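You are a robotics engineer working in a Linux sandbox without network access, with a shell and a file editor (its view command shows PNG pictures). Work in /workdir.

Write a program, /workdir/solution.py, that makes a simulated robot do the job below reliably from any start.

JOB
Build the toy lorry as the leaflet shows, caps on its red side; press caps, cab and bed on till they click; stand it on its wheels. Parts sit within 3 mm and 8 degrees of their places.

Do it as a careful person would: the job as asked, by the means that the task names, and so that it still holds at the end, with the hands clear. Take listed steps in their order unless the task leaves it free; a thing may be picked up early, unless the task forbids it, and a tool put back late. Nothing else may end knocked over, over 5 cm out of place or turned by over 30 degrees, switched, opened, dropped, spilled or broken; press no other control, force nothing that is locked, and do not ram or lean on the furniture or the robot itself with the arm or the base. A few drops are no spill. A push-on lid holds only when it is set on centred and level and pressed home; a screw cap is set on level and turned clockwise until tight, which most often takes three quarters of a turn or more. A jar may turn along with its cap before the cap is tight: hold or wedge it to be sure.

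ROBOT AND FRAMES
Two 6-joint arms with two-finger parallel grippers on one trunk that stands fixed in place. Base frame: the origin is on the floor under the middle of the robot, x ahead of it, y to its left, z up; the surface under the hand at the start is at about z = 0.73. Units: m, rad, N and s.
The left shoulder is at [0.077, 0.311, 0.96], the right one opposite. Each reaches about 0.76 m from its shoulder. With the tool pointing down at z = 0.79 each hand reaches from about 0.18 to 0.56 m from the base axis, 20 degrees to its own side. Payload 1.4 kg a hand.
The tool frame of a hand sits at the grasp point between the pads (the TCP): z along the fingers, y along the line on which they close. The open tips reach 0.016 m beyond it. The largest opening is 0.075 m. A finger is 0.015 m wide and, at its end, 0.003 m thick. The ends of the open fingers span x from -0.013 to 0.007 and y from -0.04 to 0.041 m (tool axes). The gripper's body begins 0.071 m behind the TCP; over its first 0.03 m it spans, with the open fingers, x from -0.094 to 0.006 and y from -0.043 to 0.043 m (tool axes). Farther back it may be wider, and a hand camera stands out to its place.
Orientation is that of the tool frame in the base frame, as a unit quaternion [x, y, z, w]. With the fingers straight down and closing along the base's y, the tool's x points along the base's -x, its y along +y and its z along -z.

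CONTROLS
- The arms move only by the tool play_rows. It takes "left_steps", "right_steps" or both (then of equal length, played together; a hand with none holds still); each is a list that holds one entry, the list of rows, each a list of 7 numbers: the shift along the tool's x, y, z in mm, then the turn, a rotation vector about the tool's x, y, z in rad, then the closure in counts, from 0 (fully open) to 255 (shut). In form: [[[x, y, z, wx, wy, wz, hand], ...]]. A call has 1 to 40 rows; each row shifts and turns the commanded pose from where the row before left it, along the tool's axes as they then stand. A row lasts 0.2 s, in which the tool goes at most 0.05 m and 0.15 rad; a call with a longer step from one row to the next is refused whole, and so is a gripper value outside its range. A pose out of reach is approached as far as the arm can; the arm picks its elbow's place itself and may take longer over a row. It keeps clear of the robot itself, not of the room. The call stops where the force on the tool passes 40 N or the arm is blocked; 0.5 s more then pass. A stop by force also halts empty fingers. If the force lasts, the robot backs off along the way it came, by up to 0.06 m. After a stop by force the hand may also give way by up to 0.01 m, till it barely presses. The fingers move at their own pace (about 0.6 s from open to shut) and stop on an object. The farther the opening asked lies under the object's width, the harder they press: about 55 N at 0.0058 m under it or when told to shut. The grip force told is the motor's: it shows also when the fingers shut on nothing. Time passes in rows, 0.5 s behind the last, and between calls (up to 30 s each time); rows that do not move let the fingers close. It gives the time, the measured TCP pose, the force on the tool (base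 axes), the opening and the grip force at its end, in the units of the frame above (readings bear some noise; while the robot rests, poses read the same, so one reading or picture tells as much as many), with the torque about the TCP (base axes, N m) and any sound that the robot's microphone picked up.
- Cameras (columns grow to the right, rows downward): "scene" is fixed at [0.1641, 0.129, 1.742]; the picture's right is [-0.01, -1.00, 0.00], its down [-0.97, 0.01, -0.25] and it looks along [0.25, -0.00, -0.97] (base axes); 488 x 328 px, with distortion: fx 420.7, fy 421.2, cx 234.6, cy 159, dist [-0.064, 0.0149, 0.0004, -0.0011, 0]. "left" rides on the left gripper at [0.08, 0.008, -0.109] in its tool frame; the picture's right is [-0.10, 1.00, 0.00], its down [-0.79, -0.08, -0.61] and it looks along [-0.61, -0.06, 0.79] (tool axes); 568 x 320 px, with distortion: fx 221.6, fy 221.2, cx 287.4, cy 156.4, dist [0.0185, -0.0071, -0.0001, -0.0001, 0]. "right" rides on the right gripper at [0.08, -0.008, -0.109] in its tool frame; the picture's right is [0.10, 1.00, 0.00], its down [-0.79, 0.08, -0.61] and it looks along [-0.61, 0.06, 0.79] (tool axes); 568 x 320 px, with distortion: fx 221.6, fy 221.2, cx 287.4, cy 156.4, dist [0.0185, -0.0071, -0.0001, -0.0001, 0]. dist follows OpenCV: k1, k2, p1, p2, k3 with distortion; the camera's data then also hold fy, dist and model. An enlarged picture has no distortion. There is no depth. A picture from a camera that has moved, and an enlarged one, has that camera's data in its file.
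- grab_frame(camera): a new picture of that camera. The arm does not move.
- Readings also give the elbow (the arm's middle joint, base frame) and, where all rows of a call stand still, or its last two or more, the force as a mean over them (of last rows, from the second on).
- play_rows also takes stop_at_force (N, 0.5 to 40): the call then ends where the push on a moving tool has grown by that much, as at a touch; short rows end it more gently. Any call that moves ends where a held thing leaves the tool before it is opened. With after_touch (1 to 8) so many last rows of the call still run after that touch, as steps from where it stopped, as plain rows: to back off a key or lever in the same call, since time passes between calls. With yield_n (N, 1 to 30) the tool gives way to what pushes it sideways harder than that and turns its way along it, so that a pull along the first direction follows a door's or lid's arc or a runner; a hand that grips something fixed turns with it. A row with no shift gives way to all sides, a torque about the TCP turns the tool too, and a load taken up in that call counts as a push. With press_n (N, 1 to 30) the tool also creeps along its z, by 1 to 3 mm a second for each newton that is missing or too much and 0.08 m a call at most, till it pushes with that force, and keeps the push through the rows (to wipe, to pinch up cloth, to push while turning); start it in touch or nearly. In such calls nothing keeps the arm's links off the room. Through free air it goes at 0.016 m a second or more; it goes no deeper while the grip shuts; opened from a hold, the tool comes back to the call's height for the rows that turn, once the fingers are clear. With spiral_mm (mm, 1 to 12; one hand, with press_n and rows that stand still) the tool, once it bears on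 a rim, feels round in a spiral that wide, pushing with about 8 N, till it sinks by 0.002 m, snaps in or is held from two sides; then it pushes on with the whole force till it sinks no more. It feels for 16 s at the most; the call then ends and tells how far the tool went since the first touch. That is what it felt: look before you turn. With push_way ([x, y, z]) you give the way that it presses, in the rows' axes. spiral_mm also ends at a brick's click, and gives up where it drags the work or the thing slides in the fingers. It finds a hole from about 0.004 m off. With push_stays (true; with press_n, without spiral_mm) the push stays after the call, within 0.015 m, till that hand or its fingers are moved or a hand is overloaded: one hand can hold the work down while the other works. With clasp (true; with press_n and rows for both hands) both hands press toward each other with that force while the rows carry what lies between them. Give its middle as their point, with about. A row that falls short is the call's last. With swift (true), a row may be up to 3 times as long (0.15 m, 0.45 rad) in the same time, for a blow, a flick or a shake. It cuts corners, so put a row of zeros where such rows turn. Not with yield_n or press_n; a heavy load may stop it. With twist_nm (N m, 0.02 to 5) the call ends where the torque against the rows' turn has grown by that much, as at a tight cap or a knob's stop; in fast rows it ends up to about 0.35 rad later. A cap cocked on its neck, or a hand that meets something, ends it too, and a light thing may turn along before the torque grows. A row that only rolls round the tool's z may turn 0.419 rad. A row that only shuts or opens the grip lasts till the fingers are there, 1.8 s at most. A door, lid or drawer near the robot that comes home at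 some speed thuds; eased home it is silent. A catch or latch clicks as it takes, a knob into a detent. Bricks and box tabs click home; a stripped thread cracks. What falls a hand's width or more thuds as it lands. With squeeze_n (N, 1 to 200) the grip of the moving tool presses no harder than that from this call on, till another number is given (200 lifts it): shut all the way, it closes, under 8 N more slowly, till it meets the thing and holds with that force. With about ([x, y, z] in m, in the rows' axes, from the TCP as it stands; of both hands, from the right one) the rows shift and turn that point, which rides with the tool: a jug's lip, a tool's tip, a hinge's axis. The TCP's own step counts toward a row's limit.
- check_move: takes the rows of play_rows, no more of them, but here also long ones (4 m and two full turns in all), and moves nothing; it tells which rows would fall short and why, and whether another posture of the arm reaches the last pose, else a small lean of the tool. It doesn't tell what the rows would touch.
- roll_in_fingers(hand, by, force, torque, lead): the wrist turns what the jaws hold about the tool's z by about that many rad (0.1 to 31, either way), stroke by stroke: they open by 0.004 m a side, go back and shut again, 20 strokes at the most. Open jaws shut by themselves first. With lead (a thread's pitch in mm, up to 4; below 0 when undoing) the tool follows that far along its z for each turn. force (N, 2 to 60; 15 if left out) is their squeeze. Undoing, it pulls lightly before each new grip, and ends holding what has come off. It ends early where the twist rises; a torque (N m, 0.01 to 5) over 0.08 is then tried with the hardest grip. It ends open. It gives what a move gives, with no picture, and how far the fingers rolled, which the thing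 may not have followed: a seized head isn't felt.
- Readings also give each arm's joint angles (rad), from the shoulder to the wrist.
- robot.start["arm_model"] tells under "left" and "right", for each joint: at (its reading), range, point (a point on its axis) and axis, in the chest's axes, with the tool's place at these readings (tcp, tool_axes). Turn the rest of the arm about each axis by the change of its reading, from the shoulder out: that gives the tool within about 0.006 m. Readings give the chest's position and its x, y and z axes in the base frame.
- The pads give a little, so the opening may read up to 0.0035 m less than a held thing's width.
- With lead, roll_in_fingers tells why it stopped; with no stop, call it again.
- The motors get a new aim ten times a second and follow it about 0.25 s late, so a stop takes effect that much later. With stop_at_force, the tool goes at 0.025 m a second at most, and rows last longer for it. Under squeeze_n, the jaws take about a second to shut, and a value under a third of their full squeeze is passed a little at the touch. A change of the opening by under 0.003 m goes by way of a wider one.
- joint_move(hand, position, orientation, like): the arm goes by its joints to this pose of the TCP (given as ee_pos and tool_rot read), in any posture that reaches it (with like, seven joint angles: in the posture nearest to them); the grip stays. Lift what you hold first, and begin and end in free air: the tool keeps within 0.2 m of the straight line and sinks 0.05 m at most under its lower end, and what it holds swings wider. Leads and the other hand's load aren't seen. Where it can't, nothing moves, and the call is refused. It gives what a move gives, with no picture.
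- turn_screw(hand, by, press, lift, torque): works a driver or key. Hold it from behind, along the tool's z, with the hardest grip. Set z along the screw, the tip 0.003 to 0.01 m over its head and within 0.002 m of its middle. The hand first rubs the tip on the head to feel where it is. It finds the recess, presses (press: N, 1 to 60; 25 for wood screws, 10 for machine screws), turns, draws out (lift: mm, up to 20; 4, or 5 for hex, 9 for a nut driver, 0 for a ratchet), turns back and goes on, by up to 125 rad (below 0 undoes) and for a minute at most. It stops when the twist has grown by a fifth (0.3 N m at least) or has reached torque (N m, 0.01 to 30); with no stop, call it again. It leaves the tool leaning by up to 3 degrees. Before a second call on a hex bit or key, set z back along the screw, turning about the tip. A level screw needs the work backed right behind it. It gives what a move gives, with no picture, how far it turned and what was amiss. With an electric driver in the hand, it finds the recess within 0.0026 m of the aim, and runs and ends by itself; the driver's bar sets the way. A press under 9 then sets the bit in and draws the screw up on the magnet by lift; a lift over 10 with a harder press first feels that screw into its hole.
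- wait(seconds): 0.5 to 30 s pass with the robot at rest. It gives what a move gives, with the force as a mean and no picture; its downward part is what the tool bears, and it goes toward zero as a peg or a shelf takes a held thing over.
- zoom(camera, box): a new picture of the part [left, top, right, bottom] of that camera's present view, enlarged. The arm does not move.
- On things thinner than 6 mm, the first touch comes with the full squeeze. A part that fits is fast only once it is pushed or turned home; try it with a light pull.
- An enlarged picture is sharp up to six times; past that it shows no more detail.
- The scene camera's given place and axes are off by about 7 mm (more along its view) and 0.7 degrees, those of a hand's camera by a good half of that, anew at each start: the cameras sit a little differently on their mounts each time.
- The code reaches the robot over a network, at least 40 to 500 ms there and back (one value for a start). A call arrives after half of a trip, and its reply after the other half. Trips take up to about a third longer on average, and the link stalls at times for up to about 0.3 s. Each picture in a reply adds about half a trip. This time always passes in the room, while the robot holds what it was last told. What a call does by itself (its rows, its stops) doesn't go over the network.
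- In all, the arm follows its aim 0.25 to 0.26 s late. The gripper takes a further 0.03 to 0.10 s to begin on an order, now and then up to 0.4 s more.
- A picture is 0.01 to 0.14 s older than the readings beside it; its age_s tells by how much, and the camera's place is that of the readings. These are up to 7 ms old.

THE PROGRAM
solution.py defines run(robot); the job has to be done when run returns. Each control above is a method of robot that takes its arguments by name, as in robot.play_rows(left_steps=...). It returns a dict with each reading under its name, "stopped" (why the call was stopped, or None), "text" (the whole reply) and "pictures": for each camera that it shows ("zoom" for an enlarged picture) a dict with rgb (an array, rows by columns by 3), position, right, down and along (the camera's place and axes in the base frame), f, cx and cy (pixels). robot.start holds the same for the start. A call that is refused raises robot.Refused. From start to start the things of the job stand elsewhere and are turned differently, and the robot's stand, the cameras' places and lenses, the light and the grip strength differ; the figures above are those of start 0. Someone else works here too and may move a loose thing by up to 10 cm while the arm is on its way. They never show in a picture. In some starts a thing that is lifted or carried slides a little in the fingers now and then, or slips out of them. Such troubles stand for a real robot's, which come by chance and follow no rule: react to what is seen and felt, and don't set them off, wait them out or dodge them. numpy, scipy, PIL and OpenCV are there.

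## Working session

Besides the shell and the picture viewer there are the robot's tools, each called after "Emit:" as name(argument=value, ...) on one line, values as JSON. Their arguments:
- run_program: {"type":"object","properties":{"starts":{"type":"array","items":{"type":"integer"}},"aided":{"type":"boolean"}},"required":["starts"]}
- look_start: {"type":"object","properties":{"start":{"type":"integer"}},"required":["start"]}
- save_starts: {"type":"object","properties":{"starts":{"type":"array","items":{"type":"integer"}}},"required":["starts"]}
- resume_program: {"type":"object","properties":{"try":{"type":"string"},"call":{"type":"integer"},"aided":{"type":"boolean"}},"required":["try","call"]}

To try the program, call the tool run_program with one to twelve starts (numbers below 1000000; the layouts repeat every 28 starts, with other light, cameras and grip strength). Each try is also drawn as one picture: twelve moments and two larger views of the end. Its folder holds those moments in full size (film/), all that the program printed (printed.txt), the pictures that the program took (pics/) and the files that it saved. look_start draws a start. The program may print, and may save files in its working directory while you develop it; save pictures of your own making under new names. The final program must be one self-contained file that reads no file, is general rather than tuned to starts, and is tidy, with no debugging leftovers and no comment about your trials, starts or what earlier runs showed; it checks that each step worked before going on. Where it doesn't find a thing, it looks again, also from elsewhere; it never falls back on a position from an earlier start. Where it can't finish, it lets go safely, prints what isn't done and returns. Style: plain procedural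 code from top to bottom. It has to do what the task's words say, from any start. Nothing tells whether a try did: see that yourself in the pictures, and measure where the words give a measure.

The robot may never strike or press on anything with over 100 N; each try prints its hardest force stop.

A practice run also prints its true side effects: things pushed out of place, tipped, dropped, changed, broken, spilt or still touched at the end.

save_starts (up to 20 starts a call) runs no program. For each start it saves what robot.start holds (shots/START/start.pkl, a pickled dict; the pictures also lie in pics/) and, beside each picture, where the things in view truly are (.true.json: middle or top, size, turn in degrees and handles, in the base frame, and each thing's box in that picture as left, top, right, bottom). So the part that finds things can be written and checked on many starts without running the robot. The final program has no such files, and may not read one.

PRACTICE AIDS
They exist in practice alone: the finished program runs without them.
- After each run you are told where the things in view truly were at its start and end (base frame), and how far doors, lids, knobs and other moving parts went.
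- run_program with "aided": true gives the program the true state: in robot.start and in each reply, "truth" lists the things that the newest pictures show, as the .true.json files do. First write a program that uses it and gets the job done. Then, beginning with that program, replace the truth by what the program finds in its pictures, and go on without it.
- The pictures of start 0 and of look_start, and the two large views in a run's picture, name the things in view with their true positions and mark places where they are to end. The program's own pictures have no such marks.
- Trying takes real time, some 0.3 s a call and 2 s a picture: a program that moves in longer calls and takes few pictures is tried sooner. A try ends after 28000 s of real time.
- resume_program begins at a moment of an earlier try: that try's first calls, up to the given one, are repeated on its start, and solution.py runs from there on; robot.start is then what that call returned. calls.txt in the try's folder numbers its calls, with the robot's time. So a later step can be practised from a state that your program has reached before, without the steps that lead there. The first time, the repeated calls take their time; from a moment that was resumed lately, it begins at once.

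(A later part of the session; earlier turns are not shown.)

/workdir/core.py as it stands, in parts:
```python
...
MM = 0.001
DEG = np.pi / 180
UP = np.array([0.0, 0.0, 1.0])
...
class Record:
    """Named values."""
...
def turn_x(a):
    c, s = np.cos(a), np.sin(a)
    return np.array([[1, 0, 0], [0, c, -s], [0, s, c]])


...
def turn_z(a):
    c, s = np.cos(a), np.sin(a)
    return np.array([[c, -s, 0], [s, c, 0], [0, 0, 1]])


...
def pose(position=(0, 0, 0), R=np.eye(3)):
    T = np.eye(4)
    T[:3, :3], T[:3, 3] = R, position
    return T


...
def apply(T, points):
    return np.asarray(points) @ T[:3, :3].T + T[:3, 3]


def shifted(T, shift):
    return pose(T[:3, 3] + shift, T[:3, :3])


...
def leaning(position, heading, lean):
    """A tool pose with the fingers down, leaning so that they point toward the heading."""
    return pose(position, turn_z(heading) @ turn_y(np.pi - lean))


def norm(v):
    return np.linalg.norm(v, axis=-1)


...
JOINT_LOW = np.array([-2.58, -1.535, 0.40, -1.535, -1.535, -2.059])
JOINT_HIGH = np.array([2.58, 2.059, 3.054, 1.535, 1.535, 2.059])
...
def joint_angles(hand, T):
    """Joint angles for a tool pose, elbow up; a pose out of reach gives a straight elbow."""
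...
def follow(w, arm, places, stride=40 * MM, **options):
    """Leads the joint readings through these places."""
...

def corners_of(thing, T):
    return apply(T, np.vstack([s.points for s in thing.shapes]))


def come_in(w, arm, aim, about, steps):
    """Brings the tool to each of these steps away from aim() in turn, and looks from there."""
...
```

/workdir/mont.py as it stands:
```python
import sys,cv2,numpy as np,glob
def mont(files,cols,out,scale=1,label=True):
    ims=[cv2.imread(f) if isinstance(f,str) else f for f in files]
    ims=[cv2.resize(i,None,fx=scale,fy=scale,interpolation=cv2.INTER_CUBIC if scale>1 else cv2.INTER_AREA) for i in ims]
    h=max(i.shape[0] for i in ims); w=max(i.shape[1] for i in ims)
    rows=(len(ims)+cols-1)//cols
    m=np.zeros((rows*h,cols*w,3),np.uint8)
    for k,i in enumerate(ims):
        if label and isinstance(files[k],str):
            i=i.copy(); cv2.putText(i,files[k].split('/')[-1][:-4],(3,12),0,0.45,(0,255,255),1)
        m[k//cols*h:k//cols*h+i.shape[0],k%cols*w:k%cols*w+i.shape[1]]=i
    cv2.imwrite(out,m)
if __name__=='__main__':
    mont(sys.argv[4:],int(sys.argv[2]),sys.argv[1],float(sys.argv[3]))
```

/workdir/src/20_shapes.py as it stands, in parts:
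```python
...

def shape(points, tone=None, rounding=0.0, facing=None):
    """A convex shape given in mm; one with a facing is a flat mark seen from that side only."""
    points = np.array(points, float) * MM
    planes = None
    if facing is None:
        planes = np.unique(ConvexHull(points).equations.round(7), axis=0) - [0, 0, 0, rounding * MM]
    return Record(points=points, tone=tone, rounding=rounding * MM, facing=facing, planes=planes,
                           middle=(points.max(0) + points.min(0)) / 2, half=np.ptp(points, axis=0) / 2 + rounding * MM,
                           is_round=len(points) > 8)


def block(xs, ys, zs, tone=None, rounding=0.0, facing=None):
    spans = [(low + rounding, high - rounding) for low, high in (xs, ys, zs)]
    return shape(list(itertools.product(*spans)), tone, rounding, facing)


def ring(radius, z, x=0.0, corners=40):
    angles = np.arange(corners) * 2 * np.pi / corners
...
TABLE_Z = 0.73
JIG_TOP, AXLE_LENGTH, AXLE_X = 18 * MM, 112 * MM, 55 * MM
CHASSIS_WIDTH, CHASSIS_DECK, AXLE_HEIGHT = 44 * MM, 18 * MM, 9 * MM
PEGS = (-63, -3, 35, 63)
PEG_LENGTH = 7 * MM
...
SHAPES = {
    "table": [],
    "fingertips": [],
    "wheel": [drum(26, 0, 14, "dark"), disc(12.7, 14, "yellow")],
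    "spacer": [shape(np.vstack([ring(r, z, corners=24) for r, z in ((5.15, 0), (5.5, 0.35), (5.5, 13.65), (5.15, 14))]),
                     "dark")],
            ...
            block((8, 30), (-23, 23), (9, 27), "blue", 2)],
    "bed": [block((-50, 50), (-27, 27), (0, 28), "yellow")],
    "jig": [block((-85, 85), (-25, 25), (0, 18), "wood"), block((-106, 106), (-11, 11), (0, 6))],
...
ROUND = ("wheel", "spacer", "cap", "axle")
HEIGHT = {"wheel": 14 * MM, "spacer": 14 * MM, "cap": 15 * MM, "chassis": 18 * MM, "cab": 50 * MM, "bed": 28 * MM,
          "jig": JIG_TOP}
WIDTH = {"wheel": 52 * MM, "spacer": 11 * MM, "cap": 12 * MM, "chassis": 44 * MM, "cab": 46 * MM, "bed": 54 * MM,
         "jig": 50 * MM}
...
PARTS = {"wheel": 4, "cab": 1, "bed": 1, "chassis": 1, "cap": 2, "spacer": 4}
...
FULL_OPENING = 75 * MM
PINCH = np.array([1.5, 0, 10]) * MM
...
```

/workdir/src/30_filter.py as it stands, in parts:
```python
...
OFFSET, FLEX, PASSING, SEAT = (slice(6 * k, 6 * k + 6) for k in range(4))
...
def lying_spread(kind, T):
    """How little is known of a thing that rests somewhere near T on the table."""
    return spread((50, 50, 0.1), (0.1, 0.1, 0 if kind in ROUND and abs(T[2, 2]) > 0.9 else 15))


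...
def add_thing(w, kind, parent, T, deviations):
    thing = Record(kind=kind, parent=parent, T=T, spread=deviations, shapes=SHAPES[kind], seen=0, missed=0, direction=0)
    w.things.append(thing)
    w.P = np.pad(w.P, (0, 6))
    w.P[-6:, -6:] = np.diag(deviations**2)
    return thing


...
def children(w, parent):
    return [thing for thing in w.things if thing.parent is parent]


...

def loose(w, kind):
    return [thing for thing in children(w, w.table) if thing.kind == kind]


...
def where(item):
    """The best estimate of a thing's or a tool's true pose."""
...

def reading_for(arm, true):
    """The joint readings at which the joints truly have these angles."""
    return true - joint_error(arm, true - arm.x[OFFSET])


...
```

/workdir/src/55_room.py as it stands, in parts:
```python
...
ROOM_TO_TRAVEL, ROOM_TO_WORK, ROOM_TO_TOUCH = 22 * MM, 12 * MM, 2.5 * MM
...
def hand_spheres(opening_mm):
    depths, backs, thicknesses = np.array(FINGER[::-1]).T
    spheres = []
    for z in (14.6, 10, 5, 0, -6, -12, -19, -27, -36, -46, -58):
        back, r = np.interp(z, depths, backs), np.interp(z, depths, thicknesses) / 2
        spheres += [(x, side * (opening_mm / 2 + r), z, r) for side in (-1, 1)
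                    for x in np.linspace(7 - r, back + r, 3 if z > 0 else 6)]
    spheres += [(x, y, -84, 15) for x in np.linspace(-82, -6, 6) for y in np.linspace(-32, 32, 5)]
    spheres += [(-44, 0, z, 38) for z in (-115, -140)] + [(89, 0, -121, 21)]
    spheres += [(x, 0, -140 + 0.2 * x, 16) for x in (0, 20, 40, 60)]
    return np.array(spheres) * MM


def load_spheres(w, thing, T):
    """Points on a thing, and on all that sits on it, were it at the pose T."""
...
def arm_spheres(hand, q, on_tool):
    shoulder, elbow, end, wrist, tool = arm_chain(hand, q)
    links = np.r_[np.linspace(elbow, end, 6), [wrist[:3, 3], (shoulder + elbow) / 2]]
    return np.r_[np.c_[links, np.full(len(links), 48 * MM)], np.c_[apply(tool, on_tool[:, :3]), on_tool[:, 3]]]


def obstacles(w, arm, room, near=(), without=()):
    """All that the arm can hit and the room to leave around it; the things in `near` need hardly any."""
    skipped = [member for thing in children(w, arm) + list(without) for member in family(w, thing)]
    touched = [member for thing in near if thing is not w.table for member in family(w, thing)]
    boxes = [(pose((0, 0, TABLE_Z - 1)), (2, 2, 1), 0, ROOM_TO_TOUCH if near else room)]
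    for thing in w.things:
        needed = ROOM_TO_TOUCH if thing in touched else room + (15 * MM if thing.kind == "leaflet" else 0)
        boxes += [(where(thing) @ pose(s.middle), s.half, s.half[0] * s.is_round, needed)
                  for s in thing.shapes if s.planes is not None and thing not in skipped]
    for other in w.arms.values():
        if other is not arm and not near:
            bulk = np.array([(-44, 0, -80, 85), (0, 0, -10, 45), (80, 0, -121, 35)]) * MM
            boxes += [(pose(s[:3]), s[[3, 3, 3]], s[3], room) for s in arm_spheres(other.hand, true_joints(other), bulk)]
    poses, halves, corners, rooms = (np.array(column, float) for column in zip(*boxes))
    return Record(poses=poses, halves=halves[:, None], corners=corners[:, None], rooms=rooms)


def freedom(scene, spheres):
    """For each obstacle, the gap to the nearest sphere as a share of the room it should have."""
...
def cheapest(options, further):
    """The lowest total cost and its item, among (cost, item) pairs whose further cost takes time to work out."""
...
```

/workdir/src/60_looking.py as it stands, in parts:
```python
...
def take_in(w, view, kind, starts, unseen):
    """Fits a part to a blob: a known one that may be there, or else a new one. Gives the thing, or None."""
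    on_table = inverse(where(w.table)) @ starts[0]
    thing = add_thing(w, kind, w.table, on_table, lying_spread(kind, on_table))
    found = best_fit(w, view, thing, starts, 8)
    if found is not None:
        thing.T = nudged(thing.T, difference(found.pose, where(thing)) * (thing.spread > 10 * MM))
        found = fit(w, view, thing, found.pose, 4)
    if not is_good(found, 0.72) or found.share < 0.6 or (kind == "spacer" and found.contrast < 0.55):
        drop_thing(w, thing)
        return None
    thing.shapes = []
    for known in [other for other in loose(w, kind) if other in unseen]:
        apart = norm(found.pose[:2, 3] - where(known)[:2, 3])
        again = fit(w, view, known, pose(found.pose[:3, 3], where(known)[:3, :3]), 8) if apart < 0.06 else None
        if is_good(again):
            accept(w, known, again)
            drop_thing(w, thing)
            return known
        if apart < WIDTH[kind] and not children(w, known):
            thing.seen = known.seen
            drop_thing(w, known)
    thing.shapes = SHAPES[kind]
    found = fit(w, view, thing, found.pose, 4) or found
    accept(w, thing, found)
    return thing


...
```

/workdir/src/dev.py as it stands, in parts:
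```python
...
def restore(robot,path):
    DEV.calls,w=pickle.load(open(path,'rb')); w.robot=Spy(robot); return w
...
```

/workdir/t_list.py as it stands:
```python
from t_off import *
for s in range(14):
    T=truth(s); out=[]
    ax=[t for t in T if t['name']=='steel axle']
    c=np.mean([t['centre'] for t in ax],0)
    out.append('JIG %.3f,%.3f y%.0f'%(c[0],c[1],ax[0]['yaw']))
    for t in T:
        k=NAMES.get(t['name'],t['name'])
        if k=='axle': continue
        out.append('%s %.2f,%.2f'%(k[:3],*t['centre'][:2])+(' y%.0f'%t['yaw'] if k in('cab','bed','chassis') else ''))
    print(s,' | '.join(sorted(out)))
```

View /workdir/runs/018_start9/film.png

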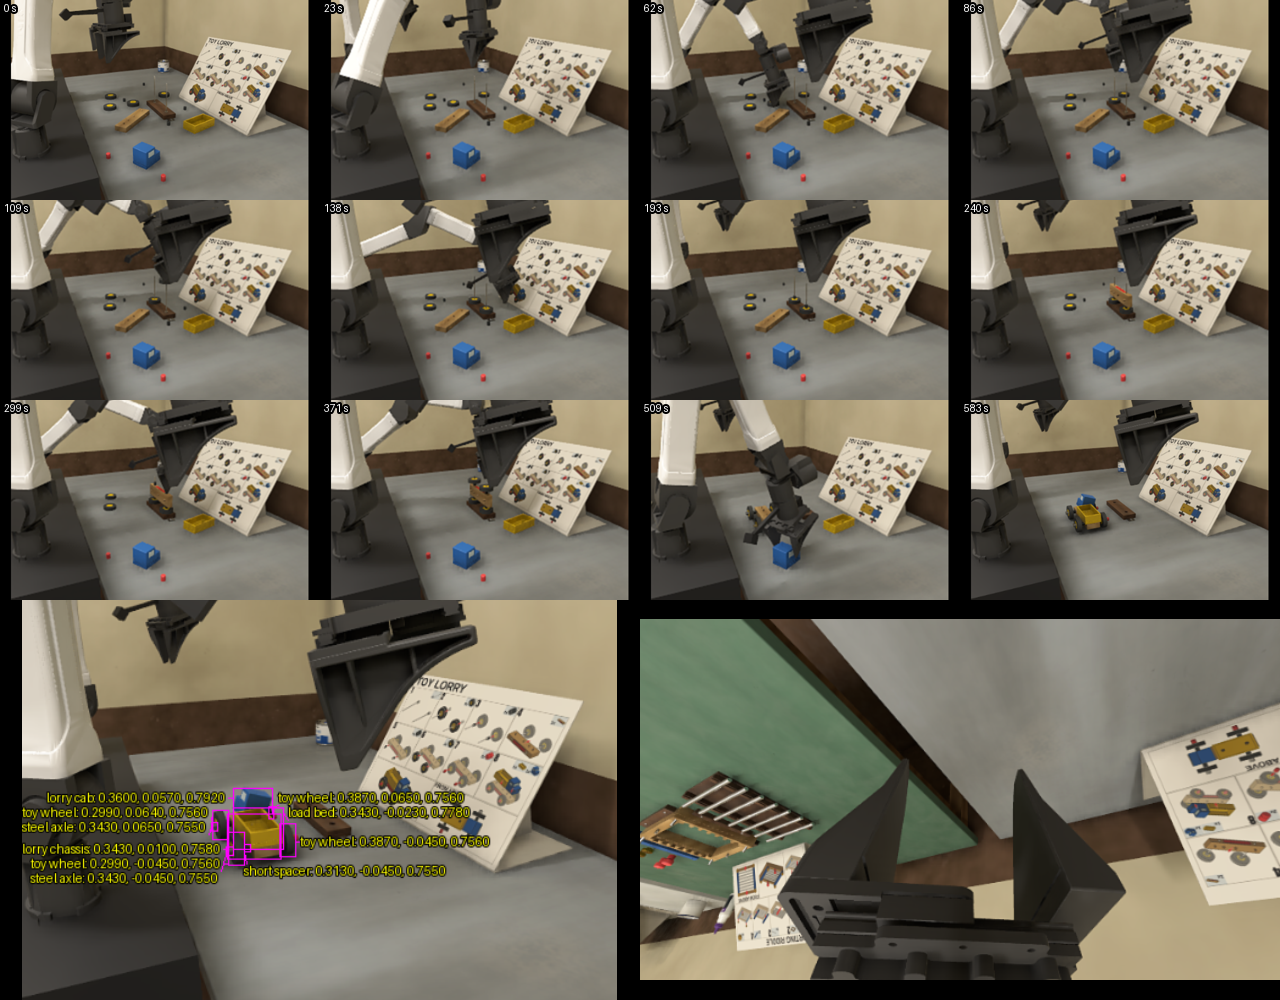

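```bash
cd /workdir && ls runs/018_start9/*.jpg | xargs -n1 basename | tr '\n' ' '; python3 mont.py v/m.png 3 1 runs/018_start9/o04{20,28,35,36,38,42,51,55,78}.jpg
```

```text
o0395.jpg o0398.jpg o0400.jpg o0405.jpg o0408.jpg o0410.jpg o0411.jpg o0413.jpg o0415.jpg o0420.jpg o0423.jpg o0426.jpg o0428.jpg o0430.jpg o0433.jpg o0435.jpg o0436.jpg o0438.jpg o0440.jpg o0442.jpg o0451.jpg o0455.jpg o0458.jpg o0461.jpg o0463.jpg o0466.jpg o0469.jpg o0471.jpg o0472.jpg o0474.jpg o0476.jpg o0478.jpg o0482.jpg o0486.jpg 
```

View /workdir/v/m.png

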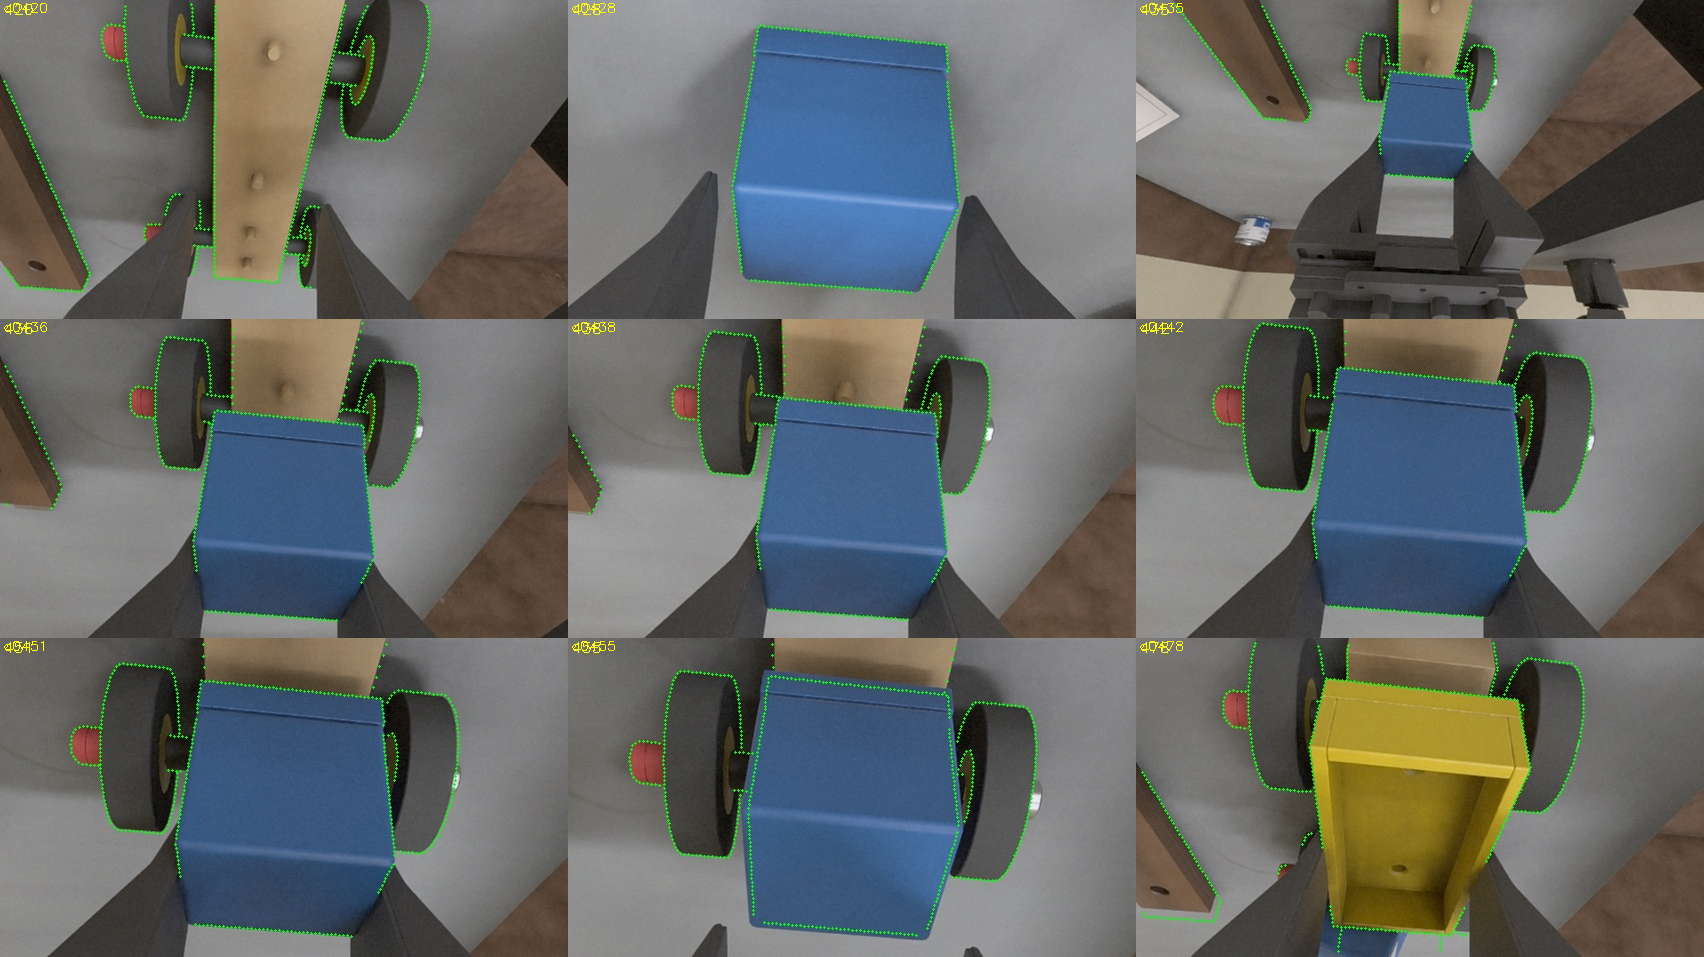

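```bash
cd /workdir
python3 t_list.py; cat t_plan.py; cat t_off.py
```

```text
0 JIG 0.500,0.060 y-90 | bed 0.32,-0.04 y-25 | cab 0.33,0.17 y-44 | cap 0.23,-0.12 | cap 0.47,-0.19 | cha 0.56,-0.08 y-95 | spa 0.29,0.29 | spa 0.33,0.45 | spa 0.53,0.19 | spa 0.55,0.25 | whe 0.28,0.37 | whe 0.39,0.05 | whe 0.39,0.29 | whe 0.46,0.50
1 JIG 0.450,0.110 y-90 | bed 0.23,-0.32 y-22 | cab 0.47,-0.19 y-94 | cap 0.28,0.16 | cap 0.36,-0.30 | cha 0.28,-0.06 y-48 | spa 0.17,0.35 | spa 0.34,0.28 | spa 0.42,0.28 | whe 0.27,0.23 | whe 0.32,0.34 | whe 0.39,0.11 | whe 0.49,0.47
2 JIG 0.550,-0.090 y-90 | bed 0.60,-0.27 y-54 | cab 0.31,-0.22 y-127 | cap 0.46,-0.23 | cap 0.51,-0.27 | cha 0.42,-0.04 y-76 | spa 0.43,-0.24 | spa 0.48,0.12 | spa 0.49,-0.16 | spa 0.50,0.01 | whe 0.32,-0.12 | whe 0.41,0.19 | whe 0.55,0.14 | whe 0.58,0.22
3 JIG 0.550,0.010 y-90 | bed 0.43,-0.18 y117 | cab 0.59,-0.32 y-8 | cap 0.43,-0.09 | cap 0.44,-0.01 | cha 0.36,0.11 y80 | spa 0.37,0.44 | spa 0.51,0.14 | spa 0.54,0.23 | spa 0.55,0.18 | whe 0.31,-0.02 | whe 0.50,0.06 | whe 0.61,0.04 | whe 0.66,0.40
4 JIG 0.550,-0.040 y-90 | bed 0.56,-0.28 y62 | cab 0.41,-0.19 y-15 | cap 0.34,-0.20 | cap 0.46,-0.27 | cha 0.32,-0.04 y-116 | spa 0.41,-0.08 | spa 0.42,0.20 | spa 0.46,0.02 | spa 0.60,0.18 | whe 0.33,0.14 | whe 0.43,0.34 | whe 0.49,0.09 | whe 0.56,0.28
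5 JIG 0.500,-0.040 y-90 | bed 0.41,-0.36 y176 | cab 0.34,-0.21 y-152 | cap 0.41,-0.29 | cap 0.50,-0.20 | cha 0.37,0.01 y65 | spa 0.42,-0.11 | spa 0.42,-0.21 | spa 0.57,0.01 | whe 0.36,0.23 | whe 0.43,0.40 | whe 0.45,0.30 | whe 0.54,0.24
6 JIG 0.500,0.010 y-90 | bed 0.32,-0.12 y83 | cab 0.29,-0.32 y169 | cap 0.38,-0.06 | cap 0.41,-0.36 | cha 0.39,0.07 y66 | lea 0.74,0.12 | spa 0.28,-0.03 | spa 0.40,0.20 | spa 0.42,-0.07 | whe 0.29,0.08 | whe 0.30,0.29 | whe 0.39,0.37 | whe 0.53,0.28
7 JIG 0.523,0.113 y-45 | bed 0.62,-0.05 y94 | cab 0.41,-0.09 y-141 | cap 0.51,-0.16 | cap 0.69,0.02 | cha 0.43,0.03 y137 | sma 0.32,0.73 | spa 0.26,0.19 | spa 0.38,0.17 | spa 0.48,0.27 | spa 0.55,0.20 | whe 0.24,0.26 | whe 0.33,-0.01 | whe 0.36,0.24 | whe 0.43,0.13
8 JIG 0.650,0.010 y-90 | bed 0.52,-0.28 y21 | cab 0.44,-0.46 y-149 | cap 0.41,0.07 | cap 0.58,-0.17 | cha 0.50,-0.07 y-164 | spa 0.42,0.41 | spa 0.46,0.24 | spa 0.51,0.18 | spa 0.60,0.16 | whe 0.46,0.31 | whe 0.47,0.09 | whe 0.58,0.23 | whe 0.73,0.09
9 JIG 0.500,0.060 y-90 | bed 0.56,-0.13 y15 | cab 0.32,-0.24 y29 | cap 0.23,-0.19 | cap 0.33,-0.33 | cha 0.37,0.01 y-139 | spa 0.40,0.22 | spa 0.47,-0.07 | spa 0.57,0.41 | spa 0.60,0.03 | whe 0.32,0.16 | whe 0.36,0.29 | whe 0.42,0.17 | whe 0.59,0.21
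10 JIG 0.550,-0.090 y-90 | bed 0.32,-0.46 y-77 | cab 0.44,-0.26 y150 | cap 0.49,-0.17 | cap 0.51,-0.39 | cha 0.37,-0.06 y109 | spa 0.41,0.14 | spa 0.44,0.24 | spa 0.46,-0.05 | spa 0.49,-0.01 | whe 0.35,0.28 | whe 0.60,0.31 | whe 0.61,0.08 | whe 0.62,-0.18
11 JIG 0.594,0.043 y-45 | bed 0.78,-0.24 y60 | cab 0.51,-0.03 y-22 | cap 0.63,-0.10 | cap 0.70,-0.33 | cha 0.38,0.00 y58 | spa 0.37,0.33 | spa 0.46,0.12 | spa 0.55,0.16 | whe 0.21,0.19 | whe 0.34,0.13 | whe 0.41,-0.12 | whe 0.51,-0.23
12 JIG 0.500,-0.040 y-90 | bed 0.35,-0.28 y18 | cab 0.56,-0.30 y-41 | cap 0.30,-0.15 | cap 0.40,-0.41 | cha 0.30,0.06 y97 | lea 0.67,0.00 | spa 0.22,0.23 | spa 0.37,0.02 | spa 0.41,-0.03 | spa 0.54,0.16 | whe 0.30,0.26 | whe 0.30,0.38 | whe 0.43,0.25 | whe 0.45,0.36
13 JIG 0.450,-0.090 y-90 | bed 0.51,-0.36 y151 | cab 0.30,-0.23 y-62 | cap 0.36,-0.13 | cap 0.37,-0.35 | cha 0.49,0.14 y-132 | lea 0.69,-0.04 | spa 0.28,-0.10 | spa 0.32,0.34 | spa 0.41,0.02 | spa 0.62,0.23 | whe 0.20,0.01 | whe 0.30,-0.04 | whe 0.36,0.12 | whe 0.37,0.24
from t_off import *
import time
def truth_world(s):
    w=Record(things=[],arms={},P=np.zeros((48,48)),busy=None)
    for k,h in enumerate(HANDS):
        w.arms[h]=Record(kind='arm',hand=h,x=np.zeros(24),rows=np.arange(24)+24*k,q=PARKED*[OUTWARD[h],1,1,1,1,1],opening=0.0)
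    start_filter(w); w.table=add_thing(w,'table',None,pose((0,0,.73)),spread(0,0)); add_thing(w,'stand',None,np.eye(4),spread(0,0))
    T=truth(s); ax=[t for t in T if t['name']=='steel axle']; c=np.mean([t['centre'] for t in ax],0)
    w.jig=add_thing(w,'jig',w.table,pose((c[0],c[1],0),turn_z(ax[0]['yaw']*DEG)),spread(0,0))
    w.axles=[add_thing(w,'axle',w.jig,pose((x*AXLE_X,0,JIG_TOP)),spread(0,0)) for x in (-1,1)]
    add_thing(w,'leaflet',w.table,w.jig.T@pose((0,0.13,0),turn_x(LEAFLET_SLOPE)),spread(0,0))
    for t in T:
        k=NAMES.get(t['name'])
        if k and k!='axle': add_thing(w,k,w.table,pose((*t['centre'][:2],0),turn_z(t['yaw']*DEG)),spread(0,0))
    return w
def lean_of(T): return np.arctan2(-T[2,0],-T[2,2])/DEG
if __name__=='__main__':
  for s in [int(a) for a in sys.argv[1:]] or range(14):
    w=truth_world(s); t0=time.time(); out=[]
    h=0
    for kind in ['wheel','spacer','chassis','spacer','wheel','cap']:
        places=[place_for_chassis(w,h)] if kind=='chassis' else [place_on_axle(w,kind,a,h) for a in w.axles]
        h+=CHASSIS_WIDTH if kind=='chassis' else HEIGHT[kind]
        for p in places:
            if not loose(w,kind): out.append('-'); continue
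            plans={}
            def f(t): plans[t]=plan_move(w,t,p); return plans[t][0]
            c,t=cheapest([(20*norm(where(t)[:2,3]-where(w.jig)[:2,3]),t) for t in loose(w,kind)],f)
            if t is None:
                t=loose(w,kind)[0]; out.append('%s:NONE'%kind[:3]); seat(w,t,p.parent,p.poses[0][1],spread(0,0)); continue
            arm,g,turn=plans[t][1]
            c2,T,hh=plan_put(w,arm,p,g,obstacles(w,arm,ROOM_TO_WORK,p.near,[t]))
            out.append('%s:%s%.0f/l%.0f/h%.0f'%(kind[:3],arm.hand[0].upper(),plans[t][0],lean_of(where(t)@turn@g.T),hh/MM)); w.busy=arm
            seat(w,t,p.parent,T,spread(0,0))
    print(s,' '.join(out),'%.0fs'%(time.time()-t0))
    ch=[t for t in w.things if t.kind=='chassis'][0]
    w.bench=ConvexHull([x['centre'][:2] for x in truth(s) if x['name'] in NAMES]).equations
    for a in w.axles: hand_over(w,a,ch)
    t0=time.time(); p=place_on_table(w,ch,[(0,np.eye(3))],(0.4,0)); c,pl=plan_move(w,ch,p)
    if pl:
        c2,T,_=plan_put(w,pl[0],p,pl[1],obstacles(w,pl[0],ROOM_TO_WORK,p.near,[ch])); seat(w,ch,w.table,T,spread(0,0))
        print('   lorry %.1f'%c,pl[0].hand,T[:3,3].round(3),yaw_of(T)/DEG,[plan_move(w,loose(w,k)[0],place_on_deck(ch,k))[0] for k in('cab','bed')],'%.0fs'%(time.time()-t0))
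    else: print('   lorry NONE',len(p.poses))
from core import *
import core,pickle,sys,json,glob,time
from mont import mont
from t_dim import draw,NAMES
np.set_printoptions(precision=3,suppress=True,linewidth=200)
STARTS=[0,1,2,3,5,6,7,8,10,11,13]
def load(s):
    log=pickle.load(open(glob.glob(f'runs/01[23]_start{s}/log.pkl')[0],'rb'))
    w=Record(things=[],arms={},P=np.zeros((48,48)))
    for k,h in enumerate(HANDS):
        w.arms[h]=Record(kind='arm',hand=h,x=np.zeros(24),rows=np.arange(24)+24*k,q=PARKED*[OUTWARD[h],1,1,1,1,1],mount=[l for l in log if l['h']==h][0]['mount'],gains=np.ones(3),opening=0.0)
    start_filter(w); w.table=add_thing(w,'table',None,pose((0,0,.73)),spread(0,0)); add_thing(w,'stand',None,np.eye(4),spread(0,0))
    views=[];tips=[]
    for h in HANDS:
        L=[l for l in log if l['h']==h]; arm=w.arms[h]
        mk=lambda l:Record(arm=arm,q=l['q'],rgb=(l['rgb']*arm.gains).astype(np.float32),f=l['f'],centre=l['centre'],opening=l['opening'])
        balance_colours(mk(L[1])); tips.append(mk(L[0])); views+=[mk(l) for l in L[1:]]
    return w,tips,views
def truth(s):
    T={}
    for f in glob.glob(f'shots/{s}/pics/*.true.json'):
        for t in json.load(open(f))['things']: T[tuple(t['centre'])]=t
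    return list(T.values())
```

```bash
cd /workdir && cp -r src src_bak1 && cat > src/70_planning.py <<'E'


# ---------------------------------------------------------------- choosing a grip and a posture
# A place lists the poses on its parent at which a part may end, each with a cost. From `rise` above
# them the part is clear of the axle or the pegs; it may be let go up to `slide` above them.

FINGER_ENDS = np.array([(7, 0, 16), (-4.9, 0, 16), (-9, 0, 7)]) * MM
BEST_UP = leaning((0, 0, 0), 0, 15 * DEG)[2, :3]
SPARE_OPENING, RELEASE_OPENING = 18 * MM, 10 * MM
LOOK_HEIGHT = 35 * MM
LEANS = [*range(-180, 180, 10), 45, 53.5]
WEAK_GRIP = 8


def turns(kind):
    """The turns about its own z that leave a part looking the same."""
    step = 15 if kind in ROUND else 180 if kind == "bed" else 360
    return [pose(R=turn_z(angle * DEG)) for angle in range(0, 360, step)]


def symmetries(kind):
    over = pose((0, 0, HEIGHT[kind]), turn_x(np.pi))
    return turns(kind) + [turn @ over for turn in turns(kind) if kind in ("wheel", "spacer")]


def pinches(kind):
    """Frames on a part along whose y the fingers can close, each with the width there and a cost.

    The weak ones, near an edge, serve to fetch a part that lies at the end of the arm's reach."""
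    width, across, upright = WIDTH[kind] / MM, turn_z(np.pi / 2), np.eye(3)
    if kind in ROUND:
        listed = [((0, 0, 7), upright, width, 0), ((2 + 0.28 * width, 0, 7), upright, width, WEAK_GRIP)]
    elif kind == "chassis":
        listed = [((x, 0, 9), upright, width, min((x / 12)**2, WEAK_GRIP)) for x in (0, -15, 15, -60, 60)]
    elif kind == "cab":
        listed = [((0, 0, 27), upright, width, 0), ((0, 0, 20), across, 60, 3)]
        listed += [(at, upright, width, WEAK_GRIP) for at in ((-24, 0, 42), (24, 0, 22))]
    else:
        listed = [((x, 0, 21), upright, width, abs(x) / 6) for x in (0, -36, 36)]
        listed += [((x, 25.5, 24), upright, 3, WEAK_GRIP) for x in (-30, 0, 30)] + [((48.5, 0, 24), across, 3, WEAK_GRIP)]
    return [(pose(np.multiply(at, MM), R), width * MM, cost) for at, R, width, cost in listed]


def grips(thing):
    """Ways to hold a thing as it lies, from above or from the side: the tool's pose on it, the width, and a cost."""
    up, found = where(thing)[2, :3].round(), []
    floor = (corners_of(thing, np.eye(4)) @ up).min() + (3.5 if thing.kind == "cap" else 2.5) * MM
    for (frame, width, cost), side, lean in itertools.product(pinches(thing.kind), (0, np.pi), LEANS):
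        T = frame @ leaning((0, 0, 0), side, lean * DEG) @ pose(-PINCH)
        if T[:3, 2] @ up < -0.45:
            low = (apply(T, FINGER_ENDS) @ up).min()
            found.append(Record(T=shifted(T, max(floor - low, 0) * up), width=width, cost=cost))
        elif abs(T[:3, 1] @ up) > 0.9 and thing.kind == "chassis" and abs(np.cos(lean * DEG)) > 0.4:
            found.append(Record(T=T, width=width, cost=cost))
    return found


def way_out(T):
    """The way along which a tool at T leaves what is between its fingers."""
    return UP if T[2, 2] < -0.3 else -T[:3, 2]


def rise_over(thing):
    """How far the fingers have to draw back to be clear of the thing."""
    return np.ptp(corners_of(thing, where(thing))[:, 2]) if thing.kind != "chassis" else 20 * MM


def strain(arm, T):
    """A cost that grows as a joint nears its end; endless where the arm cannot reach T."""
    q = joint_angles(arm.hand, T)
    read = q - arm.x[OFFSET]
    room = np.minimum(np.minimum(q, read) - JOINT_LOW, JOINT_HIGH - np.maximum(q, read)) - [0, 0, 0, 0, 0.12, 0]
    return np.inf if room.min() < 0.03 else np.sum(0.12 / room)


def crowding(scene, arm, T, on_tool):
    """A cost that grows as the arm at T comes near things; endless where it may touch them."""
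    free = freedom(scene, arm_spheres(arm.hand, joint_angles(arm.hand, T), on_tool))
    return np.inf if free.min() < 0.35 else 15 * np.sum(np.maximum(1 - free, 0)**2)


def best_stance(arm, scene, on_tool, options, rise, slide=0.0):
    """The cheapest of these (cost, tool pose, way back, item) to come straight in to, with its least height."""
    def path_crowding(stance):
        worst = 0
        for height in np.linspace(stance.low, rise + LOOK_HEIGHT, 2 + int(rise / (25 * MM))):
            if worst < np.inf:
                worst = max(worst, crowding(scene, arm, shifted(stance.T, height * stance.way), on_tool))
        return worst

    stances = []
    for cost, T, way, item in options:
        cost += 8 * norm(T[2, :3] - BEST_UP)**2 + strain(arm, shifted(T, (rise + LOOK_HEIGHT) * way)) / 2
        for low in np.arange(0, slide + MM, 6 * MM) if cost < np.inf else ():
            stances.append((cost + low / (15 * MM) + strain(arm, shifted(T, low * way)) / 2,
                            Record(T=T, way=way, item=item, low=low)))
    return cheapest(stances, path_crowding)


def wide_enough(width, spare):
    return min(width + spare, FULL_OPENING)


def plan_pick(arm, thing, grip, scene):
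    """The cost of taking the thing with this grip, and the stance, whose item is the thing's turn that suits best."""
    T = where(thing)
    tools = [(T @ turn @ grip.T, turn) for turn in symmetries(thing.kind) if T[2, :3] @ turn[:3, :3] @ T[2, :3] > 0.97]
    on_tool = hand_spheres(round(wide_enough(grip.width, SPARE_OPENING) / MM))
    return best_stance(arm, scene, on_tool, [(0, tool, way_out(tool), turn) for tool, turn in tools], rise_over(thing))


def plan_put(arm, place, grip, scene):
    """The cost of bringing a part held with this grip to the place, and the stance, whose item is its pose there."""
    frame = where(place.parent)
    on_tool = hand_spheres(round(wide_enough(grip.width, RELEASE_OPENING) / MM))
    options = [(cost, frame @ T @ grip.T, UP, T) for cost, T in place.poses]
    return best_stance(arm, scene, on_tool, options, place.rise, place.slide)


def scene_at(w, arm, thing, without=()):
    return obstacles(w, arm, ROOM_TO_WORK, [base_of(w, thing)], without)


def plan_move(w, thing, place, without=(), like=None):
    """The cheapest way for one arm to take the thing to the place, as if the things in `without` were gone."""
    options = []
    for arm in [like.arm] if like else w.arms.values():
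        at_thing = scene_at(w, arm, thing, without)
        at_place = obstacles(w, arm, ROOM_TO_WORK, [base_of(w, place.parent)], [thing, *without])
        for grip in [like.grip] if like else grips(thing):
            if grip.cost < WEAK_GRIP or place.parent is w.table:
                cost = grip.cost + 0.7 * (arm is not w.busy) + w.variety * w.dice.random()
                options.append((cost, Record(thing=thing, place=place, arm=arm, grip=grip, scenes=(at_thing, at_place))))
    picks = [(cost + plan_pick(move.arm, thing, move.grip, move.scenes[0])[0], move) for cost, move in options]
    cost, move = cheapest(picks, lambda move: plan_put(move.arm, place, move.grip, move.scenes[1])[0])
    move = move or Record()
    move.cost = cost
    return move


# ---------------------------------------------------------------- the places of the parts

MIDDLE = (0.38, 0)
STOPS = (MIDDLE, (0.38, 0.22), (0.38, -0.22))


def place_on_axle(kind, axle, height):
    rise = AXLE_LENGTH - height
    return Record(kind=kind, parent=axle, poses=[(0, pose((0, 0, height)) @ turn) for turn in turns(kind)],
                  rise=rise, slide=0 if kind == "cap" else np.clip(rise - 25 * MM, 0, 42 * MM), clicks=kind == "cap")


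def place_for_chassis(jig, height):
    red_side_up = pose((0, -AXLE_HEIGHT, JIG_TOP + height + CHASSIS_WIDTH / 2), turn_x(-np.pi / 2))
    return Record(kind="chassis", parent=jig, poses=[(0, pose(R=turn_z(a)) @ red_side_up) for a in (0, np.pi)],
                  rise=AXLE_LENGTH - height, slide=30 * MM, clicks=False)


def place_on_deck(kind, chassis):
    x = np.mean(PEGS[2:] if kind == "cab" else PEGS[:2]) * MM
    return Record(kind=kind, parent=chassis, poses=[(0, pose((x, 0, CHASSIS_DECK)) @ turn) for turn in turns(kind)],
                  rise=PEG_LENGTH, slide=0, clicks=True)


def place_on_table(w, thing, spots):
    poses = [(cost, T @ turn) for cost, T in spots if cost < np.inf for turn in turns(thing.kind)]
    return Record(kind=thing.kind, parent=w.table, poses=poses, rise=10 * MM, slide=0, clicks=False)


def free_spots(w, thing, rests, around):
    """For each rest and turn, the best free pose near the point `around` on the part of the table where the kit lay."""
    scene = obstacles(w, w.busy, 70 * MM, [w.table], [thing])
    points, found = load_spheres(w, thing, np.eye(4))[:, :3], []
    grid = [(20 * norm(np.subtract(spot, around)), spot)
            for spot in itertools.product(np.arange(0.2, 0.7, 0.025), np.arange(-0.4, 0.41, 0.025))]
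    for rest in rests:
        for yaw in range(0, 360, 360 if thing.kind in ROUND and abs(rest[2, 2]) > 0.9 else 30):
            T = pose(R=turn_z(yaw * DEG)) @ rest

            def lack_of_room(spot):
                spheres = np.pad(apply(T, points) + (*spot, TABLE_Z), ((0, 0), (0, 1)))
                if (spheres[:, :2] @ w.bench[:, :2].T + w.bench[:, 2]).max() > 10 * MM:
                    return np.inf
                free = freedom(scene, spheres)[1:].min()
                return 12 * max(1 - free, 0)**2 if free > 0.15 else np.inf

            cost, spot = cheapest(grid, lack_of_room)
            if spot is not None:
                found.append((cost, shifted(T, (*spot, 0))))
    return found


# ---------------------------------------------------------------- choosing the next move

EASY, HARD, DETOUR = 25, 45, 8


def cost_of(move):
    return move.cost


def plan_stop(w, thing, rests, later, without=()):
    """The cheapest move of the thing to a free spot on the table; later() gives the cost of what is to follow."""
    moves, now = [], (thing.parent, thing.T)
    for around in STOPS:
        spots = []
        for cost, T in free_spots(w, thing, rests, around):
            thing.parent, thing.T = w.table, T
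            spots.append((cost + later(), T))
            thing.parent, thing.T = now
        moves.append(plan_move(w, thing, place_on_table(w, thing, spots), without))
        if moves[-1].cost < HARD:
            break
    return min(moves, key=cost_of)


def plan_route(w, things, place, without):
    """The first move on the cheapest route of one of these things to the place: straight, or by way of the table."""
    options = [(20 * norm(where(thing)[:2, 3] - where(place.parent)[:2, 3]) + 5 * thing.failures, thing)
               for thing in things]
    straight = functools.lru_cache(None)(lambda thing: plan_move(w, thing, place, without))
    best = straight(cheapest(options, lambda thing: straight(thing).cost)[1] or things[0])
    for _, thing in sorted(options, key=lambda option: option[0]):
        if best.cost > (EASY if best.cost == np.inf or best.place is place else HARD):
            stop = plan_stop(w, thing, w.rests[thing.kind][:1],
                             lambda: DETOUR + plan_move(w, thing, place, without).cost, without)
            best = min(best, stop, key=cost_of)
    return best


def next_move(w, things, plan):
    """The move that plan(without) gives; where other loose parts are in its way, one that clears a part away."""
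    move = plan([])
    others = [thing for kind in PARTS for thing in loose(w, kind) if thing not in things and not children(w, thing)]
    if move.cost < HARD or not others:
        return move
    wanted = plan(others)

    def cost_with(other):
        return plan_move(w, wanted.thing, wanted.place, [t for t in others if t is not other], wanted).cost

    if wanted.cost + 2 * DETOUR < move.cost:
        blocker = max(others, key=cost_with)
        aside = plan_stop(w, blocker, w.rests[blocker.kind][:1], lambda: cost_with(blocker) - wanted.cost)
        return aside if aside.cost < np.inf else move
    return move
E
python3 - <<'E'
p='/workdir/src/20_shapes.py'; s=open(p).read()
s=s.replace('''def shape(points, tone=None, rounding=0.0, facing=None):
    """A convex shape given in mm; one with a facing is a flat mark seen from that side only."""''','''def shape(points, tone=None, rounding=0.0, facing=None, hollow=False):
    """A convex shape given in mm; one with a facing is a flat mark seen from that side only."""''')
s=s.replace('''                           middle=(points.max(0) + points.min(0)) / 2, half=np.ptp(points, axis=0) / 2 + rounding * MM,
                           is_round=len(points) > 8)''','''                  middle=(points.max(0) + points.min(0)) / 2, half=np.ptp(points, axis=0) / 2 + rounding * MM,
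                  is_round=len(points) > 8, is_solid=facing is None and not hollow)''')
s=s.replace('''def block(xs, ys, zs, tone=None, rounding=0.0, facing=None):''','''def block(xs, ys, zs, tone=None, rounding=0.0, **sort):''')
s=s.replace('''tone, rounding, facing)


def ring''','''tone, rounding, **sort)


def ring''')
s=s.replace('''    "bed": [block((-50, 50), (-27, 27), (0, 28), "yellow")],''','''    "bed": [block((-50, 50), (-27, 27), (0, 28), "yellow", hollow=True)]
           + [block((-50, 50), ys, (0, 28)) for ys in ((-27, -24), (24, 27))]
           + [block(xs, (-27, 27), (0, 28)) for xs in ((-50, -47), (47, 50))],''')
open(p,'w').write(s)
p='/workdir/src/55_room.py'; s=open(p).read()
s=s.replace("if s.planes is not None and thing not in skipped","if s.is_solid and thing not in skipped")
s=s.replace("+ [(89, 0, -121, 21)]","+ [(89, y, -121, 15) for y in (-8, 8)]")
open(p,'w').write(s)
p='/workdir/src/30_filter.py'; s=open(p).read()
s=s.replace('''    thing = Record(kind=kind, parent=parent, T=T, spread=deviations, shapes=SHAPES[kind], seen=0, missed=0, direction=0)''','''    thing = Record(kind=kind, parent=parent, T=T, shapes=SHAPES[kind], seen=0, missed=0, failures=0, direction=0)''')
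s=s.replace('''def loose(w, kind):''','''def base_of(w, thing):
    """What stands on the table and carries the thing, or the thing itself."""
    return thing if thing is w.table or thing.parent is w.table else base_of(w, thing.parent)


def loose(w, kind):''')
s=s.replace('''def reading_for(''','''def corners_of(thing, T):
    return apply(T, np.vstack([s.points for s in thing.shapes]))


def reading_for(''')
open(p,'w').write(s)
p='/workdir/src/60_looking.py'; s=open(p).read()
s=s.replace("(thing.spread > 10 * MM)","(lying_spread(kind, on_table) > 10 * MM)")
open(p,'w').write(s)
E
grep -n "spread\b" src/*.py | grep "\.spread"; python3 mont.py v/m.png 2 1.5 runs/018_start9/o04{63,69}.jpg
```

```text
(no output)
```

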